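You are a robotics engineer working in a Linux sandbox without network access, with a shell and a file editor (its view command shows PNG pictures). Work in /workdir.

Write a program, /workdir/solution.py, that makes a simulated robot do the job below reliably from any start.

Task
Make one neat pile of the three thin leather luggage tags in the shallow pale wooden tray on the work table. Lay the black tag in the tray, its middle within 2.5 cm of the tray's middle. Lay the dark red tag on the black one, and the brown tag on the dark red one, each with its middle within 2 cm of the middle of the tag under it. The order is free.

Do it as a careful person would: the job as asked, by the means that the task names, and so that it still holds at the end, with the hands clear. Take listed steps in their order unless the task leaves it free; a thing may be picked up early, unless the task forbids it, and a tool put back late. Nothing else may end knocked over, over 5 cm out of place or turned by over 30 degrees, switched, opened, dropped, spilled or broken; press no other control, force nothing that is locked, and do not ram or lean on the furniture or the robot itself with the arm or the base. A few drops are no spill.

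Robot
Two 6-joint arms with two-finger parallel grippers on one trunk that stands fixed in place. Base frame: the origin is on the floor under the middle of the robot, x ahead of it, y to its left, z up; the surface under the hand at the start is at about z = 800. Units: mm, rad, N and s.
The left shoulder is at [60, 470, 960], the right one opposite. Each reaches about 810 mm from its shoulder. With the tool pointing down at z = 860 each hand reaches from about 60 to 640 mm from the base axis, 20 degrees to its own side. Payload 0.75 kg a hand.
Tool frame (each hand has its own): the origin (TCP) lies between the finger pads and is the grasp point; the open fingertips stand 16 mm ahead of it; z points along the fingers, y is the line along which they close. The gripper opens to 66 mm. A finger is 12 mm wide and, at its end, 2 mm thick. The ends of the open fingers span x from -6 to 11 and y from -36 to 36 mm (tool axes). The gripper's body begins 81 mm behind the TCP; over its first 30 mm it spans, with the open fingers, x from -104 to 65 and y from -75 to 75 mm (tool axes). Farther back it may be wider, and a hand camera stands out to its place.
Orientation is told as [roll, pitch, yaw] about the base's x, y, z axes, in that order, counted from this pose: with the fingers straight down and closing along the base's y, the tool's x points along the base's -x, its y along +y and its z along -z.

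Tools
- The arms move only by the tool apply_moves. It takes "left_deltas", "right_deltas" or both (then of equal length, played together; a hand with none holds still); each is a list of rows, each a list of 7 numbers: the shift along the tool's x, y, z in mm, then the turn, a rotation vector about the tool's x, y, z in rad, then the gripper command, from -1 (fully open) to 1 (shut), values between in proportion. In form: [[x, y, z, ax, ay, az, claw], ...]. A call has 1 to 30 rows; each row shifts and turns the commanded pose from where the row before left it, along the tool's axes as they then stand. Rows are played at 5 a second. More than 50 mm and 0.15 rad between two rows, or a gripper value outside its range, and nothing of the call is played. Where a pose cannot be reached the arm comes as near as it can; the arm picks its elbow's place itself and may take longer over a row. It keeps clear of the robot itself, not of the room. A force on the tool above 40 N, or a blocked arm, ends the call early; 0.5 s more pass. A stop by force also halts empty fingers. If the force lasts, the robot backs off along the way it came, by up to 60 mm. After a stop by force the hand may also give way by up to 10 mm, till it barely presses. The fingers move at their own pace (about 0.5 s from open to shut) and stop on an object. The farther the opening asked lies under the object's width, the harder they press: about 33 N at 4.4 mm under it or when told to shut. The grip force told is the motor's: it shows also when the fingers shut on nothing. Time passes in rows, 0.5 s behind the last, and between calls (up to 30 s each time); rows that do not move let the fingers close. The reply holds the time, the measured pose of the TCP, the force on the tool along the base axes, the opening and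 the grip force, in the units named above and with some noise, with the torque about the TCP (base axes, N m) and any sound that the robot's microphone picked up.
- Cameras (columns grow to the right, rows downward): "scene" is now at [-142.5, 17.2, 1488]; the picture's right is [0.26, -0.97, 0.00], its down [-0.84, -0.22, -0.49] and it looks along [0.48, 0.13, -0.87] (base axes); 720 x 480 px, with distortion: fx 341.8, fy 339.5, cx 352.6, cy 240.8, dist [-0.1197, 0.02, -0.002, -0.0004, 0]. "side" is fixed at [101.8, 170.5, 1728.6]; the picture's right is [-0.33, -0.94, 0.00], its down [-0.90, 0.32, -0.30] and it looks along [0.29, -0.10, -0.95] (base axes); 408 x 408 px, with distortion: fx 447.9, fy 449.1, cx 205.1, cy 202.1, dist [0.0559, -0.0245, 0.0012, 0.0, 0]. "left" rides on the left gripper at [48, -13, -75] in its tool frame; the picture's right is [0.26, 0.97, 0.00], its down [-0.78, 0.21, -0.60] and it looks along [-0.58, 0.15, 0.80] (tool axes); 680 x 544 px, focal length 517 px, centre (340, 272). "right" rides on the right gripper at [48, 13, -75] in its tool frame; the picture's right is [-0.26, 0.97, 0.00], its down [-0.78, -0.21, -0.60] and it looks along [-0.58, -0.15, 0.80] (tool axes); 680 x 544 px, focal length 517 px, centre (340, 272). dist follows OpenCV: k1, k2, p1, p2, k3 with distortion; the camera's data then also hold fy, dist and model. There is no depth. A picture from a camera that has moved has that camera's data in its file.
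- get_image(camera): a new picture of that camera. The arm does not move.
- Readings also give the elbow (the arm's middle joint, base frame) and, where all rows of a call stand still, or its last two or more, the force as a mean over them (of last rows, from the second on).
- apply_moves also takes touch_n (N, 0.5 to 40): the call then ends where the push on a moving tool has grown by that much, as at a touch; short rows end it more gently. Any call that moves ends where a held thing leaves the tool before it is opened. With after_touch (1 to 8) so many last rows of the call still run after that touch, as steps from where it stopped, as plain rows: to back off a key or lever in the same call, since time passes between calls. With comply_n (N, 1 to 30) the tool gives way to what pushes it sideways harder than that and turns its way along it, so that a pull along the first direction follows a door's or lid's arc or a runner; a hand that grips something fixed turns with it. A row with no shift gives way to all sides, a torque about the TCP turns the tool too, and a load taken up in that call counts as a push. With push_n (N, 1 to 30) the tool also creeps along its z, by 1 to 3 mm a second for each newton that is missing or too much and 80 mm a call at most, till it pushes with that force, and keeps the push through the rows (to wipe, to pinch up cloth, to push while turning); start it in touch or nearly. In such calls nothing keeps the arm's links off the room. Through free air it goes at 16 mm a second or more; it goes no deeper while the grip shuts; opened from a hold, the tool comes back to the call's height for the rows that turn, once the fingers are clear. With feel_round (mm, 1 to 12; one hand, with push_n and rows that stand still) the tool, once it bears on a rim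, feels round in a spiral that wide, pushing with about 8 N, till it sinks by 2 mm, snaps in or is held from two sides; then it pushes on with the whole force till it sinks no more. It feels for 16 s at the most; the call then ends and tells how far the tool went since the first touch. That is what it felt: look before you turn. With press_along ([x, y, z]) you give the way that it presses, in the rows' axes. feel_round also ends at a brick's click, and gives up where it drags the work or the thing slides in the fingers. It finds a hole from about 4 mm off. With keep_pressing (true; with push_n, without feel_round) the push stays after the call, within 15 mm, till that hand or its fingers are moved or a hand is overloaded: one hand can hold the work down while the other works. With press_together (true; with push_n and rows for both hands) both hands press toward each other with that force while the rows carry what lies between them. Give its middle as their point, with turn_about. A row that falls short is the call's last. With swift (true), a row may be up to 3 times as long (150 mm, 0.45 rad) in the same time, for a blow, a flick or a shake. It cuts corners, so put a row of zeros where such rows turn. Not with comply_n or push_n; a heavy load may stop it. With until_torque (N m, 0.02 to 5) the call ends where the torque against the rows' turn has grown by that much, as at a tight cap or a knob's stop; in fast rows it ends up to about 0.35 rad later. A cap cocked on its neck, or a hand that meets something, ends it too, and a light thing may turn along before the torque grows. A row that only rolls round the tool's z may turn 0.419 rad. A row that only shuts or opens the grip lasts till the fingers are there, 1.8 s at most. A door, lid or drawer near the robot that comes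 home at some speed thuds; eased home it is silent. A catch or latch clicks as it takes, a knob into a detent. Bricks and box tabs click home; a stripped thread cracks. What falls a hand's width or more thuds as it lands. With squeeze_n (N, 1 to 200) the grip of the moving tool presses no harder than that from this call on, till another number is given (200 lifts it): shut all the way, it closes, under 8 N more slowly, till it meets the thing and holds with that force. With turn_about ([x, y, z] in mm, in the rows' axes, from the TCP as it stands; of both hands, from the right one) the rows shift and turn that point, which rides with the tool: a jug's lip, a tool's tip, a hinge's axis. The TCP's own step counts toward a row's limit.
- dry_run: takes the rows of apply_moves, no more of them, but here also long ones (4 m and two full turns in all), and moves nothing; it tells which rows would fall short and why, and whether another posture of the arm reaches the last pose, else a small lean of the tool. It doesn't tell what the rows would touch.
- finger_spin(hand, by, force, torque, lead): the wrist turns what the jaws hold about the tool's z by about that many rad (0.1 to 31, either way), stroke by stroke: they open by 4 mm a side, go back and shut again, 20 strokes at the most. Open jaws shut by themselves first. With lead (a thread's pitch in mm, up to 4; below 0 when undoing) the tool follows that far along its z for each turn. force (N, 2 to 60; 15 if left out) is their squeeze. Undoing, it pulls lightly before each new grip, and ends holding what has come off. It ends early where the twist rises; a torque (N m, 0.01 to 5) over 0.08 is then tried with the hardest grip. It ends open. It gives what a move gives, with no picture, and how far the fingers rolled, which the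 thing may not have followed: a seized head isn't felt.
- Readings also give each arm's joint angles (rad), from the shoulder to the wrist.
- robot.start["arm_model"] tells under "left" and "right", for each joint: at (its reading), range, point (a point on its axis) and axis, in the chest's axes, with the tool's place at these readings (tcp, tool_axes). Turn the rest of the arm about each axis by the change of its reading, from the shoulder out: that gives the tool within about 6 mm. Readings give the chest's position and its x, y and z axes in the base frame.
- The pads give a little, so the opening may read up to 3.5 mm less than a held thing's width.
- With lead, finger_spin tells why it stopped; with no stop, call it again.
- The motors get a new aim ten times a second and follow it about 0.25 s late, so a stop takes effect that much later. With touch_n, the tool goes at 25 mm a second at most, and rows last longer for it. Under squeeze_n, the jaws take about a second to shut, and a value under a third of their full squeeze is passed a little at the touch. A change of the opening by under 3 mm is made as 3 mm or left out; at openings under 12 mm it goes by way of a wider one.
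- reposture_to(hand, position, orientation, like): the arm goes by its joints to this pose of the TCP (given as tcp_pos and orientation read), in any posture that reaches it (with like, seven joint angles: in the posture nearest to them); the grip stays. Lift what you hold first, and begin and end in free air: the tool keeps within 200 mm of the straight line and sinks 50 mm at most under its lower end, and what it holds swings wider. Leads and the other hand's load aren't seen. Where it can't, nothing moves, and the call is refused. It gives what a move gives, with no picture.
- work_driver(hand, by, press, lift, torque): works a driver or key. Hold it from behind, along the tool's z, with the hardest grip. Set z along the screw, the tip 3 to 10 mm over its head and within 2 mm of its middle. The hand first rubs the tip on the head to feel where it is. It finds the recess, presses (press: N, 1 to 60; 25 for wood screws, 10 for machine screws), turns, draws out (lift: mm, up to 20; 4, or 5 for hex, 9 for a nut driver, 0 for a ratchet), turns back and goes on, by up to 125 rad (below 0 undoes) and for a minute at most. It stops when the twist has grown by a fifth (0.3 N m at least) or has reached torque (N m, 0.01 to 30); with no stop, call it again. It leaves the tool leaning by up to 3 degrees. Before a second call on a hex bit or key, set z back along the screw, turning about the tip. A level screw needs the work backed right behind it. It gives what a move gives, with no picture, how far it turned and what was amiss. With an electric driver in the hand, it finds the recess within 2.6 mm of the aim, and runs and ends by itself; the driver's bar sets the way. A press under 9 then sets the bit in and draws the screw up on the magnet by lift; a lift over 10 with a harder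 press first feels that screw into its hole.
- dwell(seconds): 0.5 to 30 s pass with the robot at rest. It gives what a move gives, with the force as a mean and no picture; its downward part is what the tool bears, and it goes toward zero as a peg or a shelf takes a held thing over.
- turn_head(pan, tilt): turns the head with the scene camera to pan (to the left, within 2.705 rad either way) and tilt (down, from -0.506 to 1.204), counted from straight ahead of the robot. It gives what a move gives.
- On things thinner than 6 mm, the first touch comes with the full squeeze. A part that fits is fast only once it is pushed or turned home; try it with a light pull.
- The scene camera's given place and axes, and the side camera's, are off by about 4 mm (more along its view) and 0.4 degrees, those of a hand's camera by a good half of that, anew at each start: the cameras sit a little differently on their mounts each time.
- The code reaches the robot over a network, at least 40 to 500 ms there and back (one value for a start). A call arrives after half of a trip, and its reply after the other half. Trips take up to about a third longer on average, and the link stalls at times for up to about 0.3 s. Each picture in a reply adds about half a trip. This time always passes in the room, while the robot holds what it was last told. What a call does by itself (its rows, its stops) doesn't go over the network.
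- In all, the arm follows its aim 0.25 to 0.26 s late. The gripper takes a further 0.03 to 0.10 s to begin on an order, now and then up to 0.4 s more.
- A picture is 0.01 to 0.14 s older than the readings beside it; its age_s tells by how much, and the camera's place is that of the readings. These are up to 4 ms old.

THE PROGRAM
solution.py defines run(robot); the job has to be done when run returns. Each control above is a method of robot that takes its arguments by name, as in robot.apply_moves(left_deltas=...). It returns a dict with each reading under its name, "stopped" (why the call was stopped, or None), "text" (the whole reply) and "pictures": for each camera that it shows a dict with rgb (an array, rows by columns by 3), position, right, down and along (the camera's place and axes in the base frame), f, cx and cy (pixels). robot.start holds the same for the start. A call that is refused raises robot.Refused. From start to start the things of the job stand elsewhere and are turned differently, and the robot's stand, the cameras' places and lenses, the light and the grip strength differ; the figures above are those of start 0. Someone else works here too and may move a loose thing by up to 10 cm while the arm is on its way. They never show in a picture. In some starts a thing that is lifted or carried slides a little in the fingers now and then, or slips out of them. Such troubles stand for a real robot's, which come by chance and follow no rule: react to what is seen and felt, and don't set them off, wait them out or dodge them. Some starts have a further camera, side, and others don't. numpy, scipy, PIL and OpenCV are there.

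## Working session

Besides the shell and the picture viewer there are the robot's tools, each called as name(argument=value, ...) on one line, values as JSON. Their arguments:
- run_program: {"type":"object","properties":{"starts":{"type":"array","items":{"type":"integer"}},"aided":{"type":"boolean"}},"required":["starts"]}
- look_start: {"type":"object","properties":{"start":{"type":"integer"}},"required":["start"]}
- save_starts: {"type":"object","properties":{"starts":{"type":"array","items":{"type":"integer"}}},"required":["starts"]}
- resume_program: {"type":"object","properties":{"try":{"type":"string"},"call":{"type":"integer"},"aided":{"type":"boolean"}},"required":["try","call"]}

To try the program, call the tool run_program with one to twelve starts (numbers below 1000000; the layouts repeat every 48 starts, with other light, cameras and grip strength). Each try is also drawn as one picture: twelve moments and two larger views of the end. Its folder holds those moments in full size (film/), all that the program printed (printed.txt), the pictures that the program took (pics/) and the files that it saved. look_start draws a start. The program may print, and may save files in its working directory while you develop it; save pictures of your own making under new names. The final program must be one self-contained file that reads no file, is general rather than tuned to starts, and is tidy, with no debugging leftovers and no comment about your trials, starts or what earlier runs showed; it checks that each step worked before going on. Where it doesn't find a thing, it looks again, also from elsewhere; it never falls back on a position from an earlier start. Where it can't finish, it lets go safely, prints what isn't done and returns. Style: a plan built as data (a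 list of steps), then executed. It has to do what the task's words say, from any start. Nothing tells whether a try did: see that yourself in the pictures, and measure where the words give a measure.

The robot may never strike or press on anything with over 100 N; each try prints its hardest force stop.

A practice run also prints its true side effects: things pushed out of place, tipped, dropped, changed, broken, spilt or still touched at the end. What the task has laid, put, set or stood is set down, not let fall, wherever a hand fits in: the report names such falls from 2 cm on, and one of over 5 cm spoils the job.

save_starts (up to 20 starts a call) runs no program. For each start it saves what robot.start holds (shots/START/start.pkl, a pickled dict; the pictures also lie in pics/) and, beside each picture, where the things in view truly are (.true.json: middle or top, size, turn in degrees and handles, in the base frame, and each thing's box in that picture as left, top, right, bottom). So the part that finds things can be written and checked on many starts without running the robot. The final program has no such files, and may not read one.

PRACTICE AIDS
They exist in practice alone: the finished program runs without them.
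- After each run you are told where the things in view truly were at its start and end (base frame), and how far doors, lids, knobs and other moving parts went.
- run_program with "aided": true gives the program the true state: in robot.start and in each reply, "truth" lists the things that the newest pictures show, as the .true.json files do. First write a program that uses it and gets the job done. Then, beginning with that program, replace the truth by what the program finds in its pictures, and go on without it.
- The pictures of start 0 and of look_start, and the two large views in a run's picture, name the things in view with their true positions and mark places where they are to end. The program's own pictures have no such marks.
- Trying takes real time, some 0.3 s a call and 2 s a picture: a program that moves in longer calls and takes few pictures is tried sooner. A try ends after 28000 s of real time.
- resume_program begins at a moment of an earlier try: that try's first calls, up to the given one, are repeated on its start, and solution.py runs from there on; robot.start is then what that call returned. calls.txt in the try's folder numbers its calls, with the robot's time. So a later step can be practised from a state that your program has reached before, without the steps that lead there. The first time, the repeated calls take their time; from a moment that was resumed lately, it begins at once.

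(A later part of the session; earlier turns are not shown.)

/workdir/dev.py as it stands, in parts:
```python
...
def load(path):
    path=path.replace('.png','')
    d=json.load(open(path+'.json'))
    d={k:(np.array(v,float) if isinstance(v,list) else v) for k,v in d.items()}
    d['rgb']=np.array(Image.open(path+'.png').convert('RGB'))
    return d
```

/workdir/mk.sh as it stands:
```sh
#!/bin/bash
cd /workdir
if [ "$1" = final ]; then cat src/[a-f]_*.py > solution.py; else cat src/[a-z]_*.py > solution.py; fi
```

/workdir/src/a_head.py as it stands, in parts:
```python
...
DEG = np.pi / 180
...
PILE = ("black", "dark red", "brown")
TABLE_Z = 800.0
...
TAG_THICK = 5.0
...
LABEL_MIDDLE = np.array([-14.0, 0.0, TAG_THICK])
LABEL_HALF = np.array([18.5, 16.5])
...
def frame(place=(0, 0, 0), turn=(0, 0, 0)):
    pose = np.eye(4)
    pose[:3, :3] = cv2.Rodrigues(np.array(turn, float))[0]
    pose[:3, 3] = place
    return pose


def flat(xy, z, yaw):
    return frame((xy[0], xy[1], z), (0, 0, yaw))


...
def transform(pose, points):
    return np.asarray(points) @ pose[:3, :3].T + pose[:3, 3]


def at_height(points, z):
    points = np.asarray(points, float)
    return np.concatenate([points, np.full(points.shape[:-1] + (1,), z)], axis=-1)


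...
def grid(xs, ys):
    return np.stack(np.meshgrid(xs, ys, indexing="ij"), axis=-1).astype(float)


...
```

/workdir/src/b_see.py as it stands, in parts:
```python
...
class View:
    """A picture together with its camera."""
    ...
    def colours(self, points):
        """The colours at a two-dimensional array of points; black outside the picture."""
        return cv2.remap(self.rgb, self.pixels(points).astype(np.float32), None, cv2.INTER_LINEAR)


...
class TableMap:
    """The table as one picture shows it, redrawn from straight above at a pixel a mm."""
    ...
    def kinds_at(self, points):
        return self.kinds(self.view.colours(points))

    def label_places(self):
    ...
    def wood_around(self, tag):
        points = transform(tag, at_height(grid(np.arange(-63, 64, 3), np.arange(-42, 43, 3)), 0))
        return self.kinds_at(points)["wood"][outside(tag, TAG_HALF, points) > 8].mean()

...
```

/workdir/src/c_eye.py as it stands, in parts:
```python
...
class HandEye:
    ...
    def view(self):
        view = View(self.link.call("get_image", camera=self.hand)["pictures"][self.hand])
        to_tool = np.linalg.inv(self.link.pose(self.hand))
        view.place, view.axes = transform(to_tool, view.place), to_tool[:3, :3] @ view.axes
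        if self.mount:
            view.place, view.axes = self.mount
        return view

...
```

```bash
cd /workdir && ./lg 007 full | grep -v 'rim score\| go ' | cut -c1-150
```

```text
[1] truth tag[442, 65, 806] -179 t0 tray[442, 70, 806] 90 t0 tag[405, 114, 809] 176 t8 tag[319, 329, 802] -180 t0
[2] survey tray [439. 68.5 800. ] ypr[90. 0. 0.] {'black': (array([445.5, 66. ]), -90), 'dark red': (array([411.1, 115.5]), -92), 'brown': (array([319
[4] calibrate left True [ 38.1 -11.2 -90.2]
[6] sight [407.8 113. 807.3] ypr[-90.4 -1.2 6.6] hand in tag [-64.9 6.6 66.2] ypr[ 1.3 -18.1 -7.6]
[8] sight [406.9 114.3 807.3] ypr[-90.5 -1.3 6.3] hand in tag [-22.7 5.5 27.5] ypr[ -0.5 -19.5 0.7]
[11] sink [407.3 117.8 815.5] F [-7.2, 5.4, 4.6] tq 2.0
[12] sink [407.9 117.3 815. ] F [-3.3, 2.7, 5.2] tq 2.2
[13] sink [408.5 117.4 813.2] F [-1.5, 2.3, 4.5] tq 1.9
[14] sink [408.8 116.9 812.9] F [-4.0, 3.8, 6.8] tq 2.9
[15] truth tag[443, 64, 806] -179 t0
[15] sink [409. 116.4 812.6] F [-3.2, 3.5, 8.7] tq 3.7
[16] truth tag[443, 64, 806] -180 t0 tag[406, 113, 809] 176 t7
[16] sink [409.5 115.9 812.4] F [-6.3, 5.8, 9.9] tq 4.3
[17] sink [409.6 115.8 812.6] F [-3.4, 2.5, 4.5] tq 1.9
[17] touched True [409.6 115.8 812.6] lowest 804.2
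[18] sink [409.6 115.8 812.7] F [-2.6, 2.2, 5.1] tq 2.2
[19] truth tag[452, 62, 806] 178 t0 tag[416, 112, 809] 178 t7
[19] sink [420.3 114.5 812.8] F [-14.0, 9.5, 5.3] tq 2.3
[20] truth tag[452, 63, 806] 178 t0 tag[416, 113, 809] 178 t8
[22] survey tray [441. 67.5 800. ] ypr[90. 0. 0.] {'black': (array([455.8, 64. ]), -93), 'dark red': (array([422.2, 114. ]), -90), 'brown': (array([31
[24] sight [419.3 110.6 807.2] ypr[-89. -1.3 6.3] hand in tag [-64.7 6. 66.9] ypr[ 1.5 -18. -7.5]
[26] sight [418.1 113.2 807.2] ypr[-88.9 -1.3 6.2] hand in tag [-22.1 6.4 25.6] ypr[ -0.6 -20.1 0.6]
[29] sink [416.4 114.1 816.1] F [3.5, -2.4, 5.5] tq 2.4
[30] sink [415.9 114.5 813.7] F [0.6, 0.2, 4.7] tq 2.1
[31] sink [416.3 114.3 812.9] F [1.6, -0.8, 5.8] tq 2.5
[32] truth tag[453, 63, 806] 178 t0 tag[417, 113, 809] 178 t7
[32] sink [416.9 113.7 812.5] F [-0.7, 1.1, 7.5] tq 3.3
[33] truth tag[453, 62, 806] 178 t0 tag[417, 112, 809] 178 t7
[33] sink [417.1 113.5 812.4] F [0.4, 1.8, 12.2] tq 5.4
[34] truth tag[454, 62, 806] 178 t0 tag[418, 112, 809] 178 t7
[34] sink [417.5 113.1 812.3] F [-1.9, 2.5, 10.9] tq 4.8
[35] sink [417.6 112.7 812.2] F [-4.8, 4.6, 5.0] tq 2.2
[35] touched True [417.6 112.7 812.2] lowest 804.1
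[36] sink [417.6 112.7 812.2] F [-4.3, 4.3, 6.2] tq 2.7
[37] truth tag[455, 42, 806] 177 t0 tag[419, 92, 809] 177 t7
[37] sink [418.5 93.3 812.1] F [-11.1, 13.3, 6.0] tq 2.7
[38] truth tag[454, 42, 806] 177 t0 tag[418, 92, 809] 177 t8
[40] survey tray [441. 67.5 800. ] ypr[90. 0. 0.] {'black': (array([457.6, 43. ]), -93), 'dark red': (array([424. , 93.5]), -93), 'brown': (array([319
[42] sight [421.1 90.3 807.2] ypr[-89.7 -1.2 6.4] hand in tag [-62.6 8. 65. ] ypr[ -0.8 -18.4 -7.7]
[44] sight [420.4 92.3 807.1] ypr[-89.8 -1.4 6.2] hand in tag [-23.1 6.3 27. ] ypr[ -0.7 -20. 0.8]
[47] sink [418.3 93.9 815.1] F [0.4, 0.0, 5.1] tq 2.3
[48] sink [418.2 93.7 813.2] F [-1.2, 0.2, 4.8] tq 2.2
[49] sink [418.8 93.4 813.2] F [2.4, -2.8, 5.4] tq 2.5
[50] truth tag[455, 42, 806] 177 t0 tag[419, 92, 809] 177 t7
[50] sink [419.3 93.3 812.5] F [0.2, 0.6, 6.3] tq 2.9
[51] truth tag[455, 41, 806] 177 t0 tag[419, 91, 809] 177 t7
[51] sink [420.1 92.6 812.4] F [1.5, -0.4, 8.2] tq 3.7
[52] sink [420.1 92.5 812.3] F [4.9, -4.8, 2.9] tq 1.3
[52] touched True [420.1 92.5 812.3] lowest 804.0
[53] sink [420.1 92.6 812.3] F [-1.1, 0.8, 4.5] tq 2.0
[54] truth tag[473, 24, 806] 177 t0 tag[438, 74, 809] 177 t7
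[54] sink [438.7 74.9 812.3] F [-14.3, 10.8, 4.6] tq 2.2
[55] truth tag[437, 74, 809] 177 t8
[57] survey tray [441.5 67.5 800. ] ypr[90. 0. 0.] {'black': (array([476.8, 25.2]), -93), 'dark red': (array([442.8, 75.5]), -92), 'brown': (array([31
[59] sight [439.6 72.6 807.2] ypr[-90.3 -1.3 6.3] hand in tag [-64. 3.9 65.2] ypr[ 1.1 -18.2 -7.2]
[61] sight [439. 74.1 807.2] ypr[-90.2 -1.5 6.1] hand in tag [-25.6 5.2 27.9] ypr[ -0.4 -20. 0.5]
[64] sink [440.5 76. 817.7] F [2.4, -2.1, 5.5] tq 2.6
[65] sink [440.4 76.4 814.7] F [0.1, -0.6, 5.2] tq 2.5
[66] truth tag[437, 74, 809] 177 t7
[66] sink [440.9 76.1 813.1] F [2.0, -2.6, 5.7] tq 2.7
[67] sink [441.4 75.8 812.7] F [3.7, -4.2, 8.2] tq 3.9
[68] sink [441.6 75.6 812.7] F [2.4, -0.7, 9.4] tq 4.5
[69] truth tag[474, 23, 806] 177 t0 tag[438, 73, 809] 177 t7
[69] sink [442. 75.3 812.6] F [3.4, -3.1, 11.6] tq 5.6
[70] sink [442.1 75.1 812.6] F [0.1, -1.7, 4.6] tq 2.2
[70] touched True [442.1 75.1 812.6] lowest 804.1
[71] sink [442.1 75.1 812.7] F [2.9, -2.8, 6.2] tq 3.0
[72] truth tag[477, 68, 809] -179 t6 tag[437, 116, 809] -179 t7
[72] sink [440.5 118.3 812.8] F [12.3, -13.9, 7.1] tq 3.2
[73] truth tag[477, 70, 806] -179 t0 tag[437, 118, 809] -179 t7
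```

```bash
cd /workdir && ./mk.sh && cat > t10.py <<'E'
import sys; from dev import *
exec(open('src/a_head.py').read()+open('src/b_see.py').read())
out=[]; good=[]
for f in sys.argv[1:]:
    t=TableMap(View(load(f)))
    spots = grid(np.arange(-41, 42, 2), np.arange(-21, 22, 2)).reshape(-1, 2)
    leather = ((np.abs(spots - LABEL_MIDDLE[:2]) > LABEL_HALF + 2).any(axis=1) & (spots[:, 0] + 1.4 * np.abs(spots[:, 1]) < 58))
    spots = at_height(spots[leather], TAG_THICK / 2)
    for place in t.label_places():
        poses = [flat(place, TABLE_Z + TAG_THICK, yaw) @ frame(-LABEL_MIDDLE) for yaw in np.arange(0, 360, 1.5) * DEG]
        kinds = t.kinds_at(np.array([transform(pose, spots) for pose in poses]))
        fits = np.array([kinds[colour].mean(axis=1) for colour in PILE])
        k=fits.sum(0).argmax(); w=t.wood_around(poses[k])
        lab=t.kinds_at(transform(poses[k],LABEL_MIDDLE+at_height(grid(np.arange(-14,15,2),np.arange(-12,13,2)),0)))['label'].mean()
        if fits.max()>0.6 and w>0.65 and lab>0.6: good.append((fits.max(),w,lab)); continue
        if fits.max()<0.35: continue
        print(f[5:15],f[-13:-4],place,np.round(fits.max(1)*100),round(w,2),round(lab,2))
        r,c=(place-t.CORNER).astype(int)+70
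        out.append(cv2.resize(np.pad(t.rgb,((70,70),(70,70),(0,0)))[r-70:r+70,c-70:c+70],None,fx=1,fy=1))
print(len(good),np.percentile(good,[1,10,50],axis=0))
while len(out)%10: out.append(out[0]*0)
cv2.imwrite('pics/v.png',np.vstack([np.hstack(out[i:i+10]) for i in range(0,len(out),10)])[...,::-1])
E
python3 t10.py runs/00[46]*/pics/*{scene,side}.png shots/*/pics/*scene.png | tail -50
```

```text
006_start7 165_scene [747.5 605. ] [57.  1. 16.] 0.46 0.08
006_start7 211_scene [741.5 604.5] [68.  1. 14.] 0.51 0.05
006_start7 213_scene [741.75 603.25] [64.  1. 15.] 0.43 0.07
006_start7 218_scene [742.25 605.75] [67.  1. 16.] 0.52 0.06
006_start7 220_scene [742.5 604. ] [62.  1. 15.] 0.44 0.07
006_start7 225_scene [743.75 605.25] [67.  1. 15.] 0.53 0.06
006_start7 227_scene [743.  604.5] [62.  1. 17.] 0.45 0.08
006_start7 232_scene [747.51 603.71] [67.  1. 16.] 0.52 0.06
006_start7 234_scene [745.   604.25] [63.  1. 15.] 0.47 0.07
006_start7 239_scene [745.  604.5] [66.  1. 18.] 0.53 0.06
006_start7 241_scene [744. 605.] [61.  1. 16.] 0.46 0.07
006_start7 246_scene [748. 604.] [67.  1. 17.] 0.53 0.06
006_start7 248_scene [746.  603.5] [62.  1. 17.] 0.49 0.07
006_start7 253_scene [749. 604.] [67.  1. 20.] 0.52 0.07
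006_start7 255_scene [745.5  604.25] [62.  1. 17.] 0.48 0.09
006_start7 260_scene [748.  604.5] [66.  1. 18.] 0.52 0.07
006_start7 262_scene [745.75 605.08] [62.  1. 18.] 0.47 0.1
006_start7 267_scene [749.  603.5] [67.  1. 16.] 0.52 0.07
006_start7 269_scene [745.75 604.25] [61.  1. 18.] 0.49 0.08
006_start3 /414_side [505.5  28. ] [ 4. 16. 36.] 0.92 0.0
006_start3 /421_side [505.26  27.67] [ 4. 15. 36.] 0.92 0.0
006_start3 /428_side [505.26  27.67] [ 4. 16. 36.] 0.91 0.0
006_start3 /435_side [505.27  27.65] [ 4. 16. 37.] 0.91 0.0
006_start3 /442_side [505.5  27.5] [ 4. 15. 37.] 0.91 0.0
006_start3 /449_side [505.26  27.67] [ 4. 16. 37.] 0.91 0.0
006_start7 /000_side [222.  330.5] [61.  1. 81.] 0.6 1.0
/0/pics/00 000_scene [522.25 -59.75] [20. 57. 35.] 0.95 0.76
/10/pics/0 000_scene [ 452.5 -242.5] [ 2. 70. 28.] 0.99 0.22
/10/pics/0 000_scene [ 286.5 -157.5] [88.  1.  5.] 0.98 0.22
/10/pics/0 000_scene [258. 162.] [ 1.  1. 83.] 0.97 0.21
/10/pics/0 000_scene [833.5 150. ] [95.  1. 11.] 0.07 0.02
/11/pics/0 000_scene [832.5 377. ] [98.  1.  2.] 0.01 0.01
/12/pics/0 000_scene [837.52 564.71] [98.  1.  1.] 0.01 0.01
/12/pics/0 000_scene [696.57 516.39] [86.  2.  8.] 0.24 0.82
/13/pics/0 000_scene [573.  187.5] [52.  2. 66.] 0.63 0.84
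/16/pics/0 000_scene [417.  219.5] [ 1.  1. 87.] 0.98 0.21
/16/pics/0 000_scene [ 298.  -182.5] [ 2. 69. 29.] 0.99 0.22
/16/pics/0 000_scene [273. -34.] [80.  1. 10.] 0.98 0.23
/18/pics/0 000_scene [674.5 -10.5] [98.  1.  4.] 0.09 0.01
/3/pics/00 000_scene [620.8 283.9] [59.  1.  8.] 0.59 0.34
/6/pics/00 000_scene [702.93 139.31] [94.  1.  9.] 0.11 0.01
/6/pics/00 000_scene [371. -66.] [64.  1. 15.] 0.98 0.32
/6/pics/00 000_scene [ 367.  -190.5] [ 1. 61. 36.] 0.98 0.31
/6/pics/00 000_scene [363.  161.5] [ 1.  1. 82.] 0.99 0.29
/7/pics/00 000_scene [224.  331.5] [44.  1. 76.] 0.65 0.88
/8/pics/00 000_scene [667.15 185.46] [67. 10. 16.] 0.49 0.58
/9/pics/00 000_scene [835.5 -85. ] [82. 42. 23.] 0.03 0.53
288 [[0.64 0.72 0.75]
 [0.74 0.84 0.88]
 [0.85 0.96 0.95]]
```

View /workdir/pics/v.png

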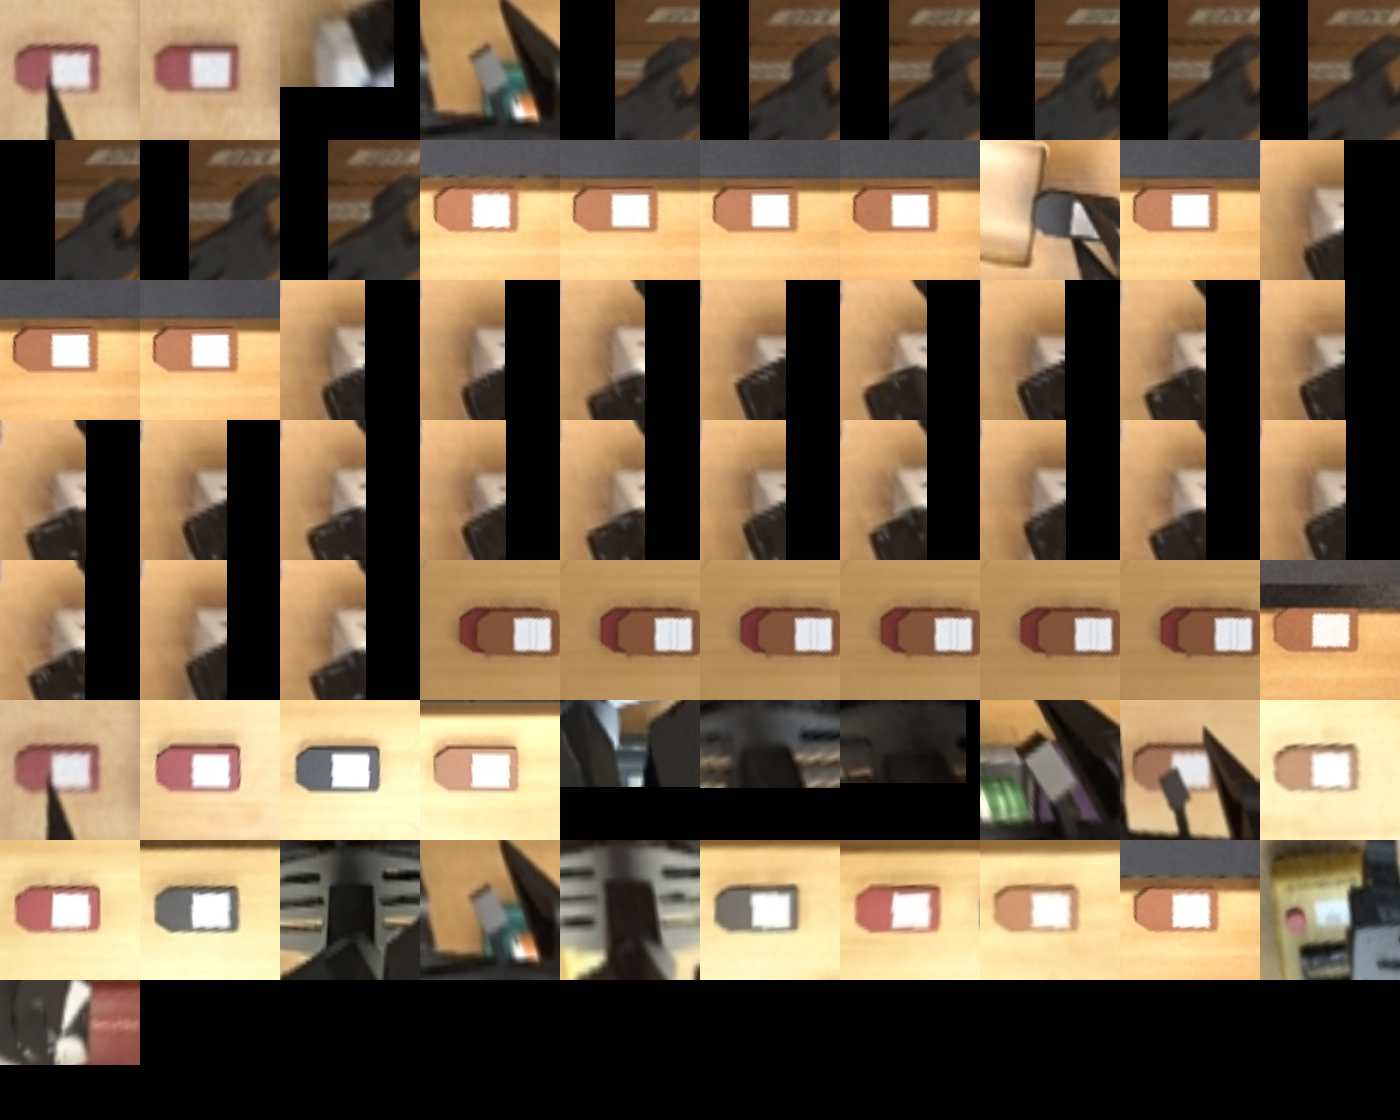

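```bash
cd /workdir && python3 - <<'E'
s=open('t10.py').read()
s=s.replace("lab=t.kinds_at(transform(poses[k],LABEL_MIDDLE+at_height(grid(np.arange(-14,15,2),np.arange(-12,13,2)),0)))['label'].mean()",
"lab=np.percentile(t.view.colours(transform(poses[k],LABEL_MIDDLE+at_height(grid(np.arange(-14,15,2),np.arange(-12,13,2)),0))).min(2),10)/(1+np.percentile(t.view.colours(transform(poses[k],spots[None])).min(2),85))")
s=s.replace("w>0.65 and lab>0.6","w>0.55 and lab>1.6").replace("if fits.max()<0.35: continue","if fits.max()<0.45 or lab<0.9 or w<0.25: continue")
open('t10.py','w').write(s)
E
python3 t10.py runs/00[46]*/pics/*{scene,side}.png shots/*/pics/*scene.png | tail -50
```

```text
004_start0 000_scene [522.25 -59.75] [20. 57. 35.] 0.95 2.18
004_start0 005_scene [520. -60.] [ 4. 57. 38.] 0.98 2.09
004_start0 005_scene [833.75 576.5 ] [81.  1. 15.] 0.26 1.16
006_start3 000_scene [620.8 283.9] [59.  1.  8.] 0.59 1.0
006_start7 064_scene [750.5 606. ] [63.  2. 21.] 0.55 0.96
006_start7 162_scene [751.  605.5] [65.  1. 21.] 0.54 1.05
006_start7 163_scene [750.75 605.5 ] [65.  1. 20.] 0.52 1.05
006_start7 213_scene [741.75 603.25] [64.  1. 15.] 0.43 1.23
006_start7 218_scene [742.25 605.75] [67.  1. 16.] 0.52 1.22
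006_start7 220_scene [742.5 604. ] [62.  1. 15.] 0.44 1.2
006_start7 225_scene [743.75 605.25] [67.  1. 15.] 0.53 1.19
006_start7 227_scene [743.  604.5] [62.  1. 17.] 0.45 1.25
006_start7 232_scene [747.51 603.71] [67.  1. 16.] 0.52 1.13
006_start7 234_scene [745.   604.25] [63.  1. 15.] 0.47 1.21
006_start7 239_scene [745.  604.5] [66.  1. 18.] 0.53 1.19
006_start7 241_scene [744. 605.] [61.  1. 16.] 0.46 1.16
006_start7 246_scene [748. 604.] [67.  1. 17.] 0.53 1.23
006_start7 248_scene [746.  603.5] [62.  1. 17.] 0.49 1.08
006_start7 253_scene [749. 604.] [67.  1. 20.] 0.52 1.31
006_start7 255_scene [745.5  604.25] [62.  1. 17.] 0.48 1.16
006_start7 260_scene [748.  604.5] [66.  1. 18.] 0.52 1.28
006_start7 262_scene [745.75 605.08] [62.  1. 18.] 0.47 1.14
006_start7 267_scene [749.  603.5] [67.  1. 16.] 0.52 1.36
006_start7 269_scene [745.75 604.25] [61.  1. 18.] 0.49 1.11
/0/pics/00 000_scene [522.25 -59.75] [20. 57. 35.] 0.95 2.18
/3/pics/00 000_scene [620.8 283.9] [59.  1.  8.] 0.59 1.0
/8/pics/00 000_scene [667.15 185.46] [67. 10. 16.] 0.49 1.34
307 [[0.62 0.64 1.83]
 [0.73 0.83 2.19]
 [0.85 0.96 2.72]]
```

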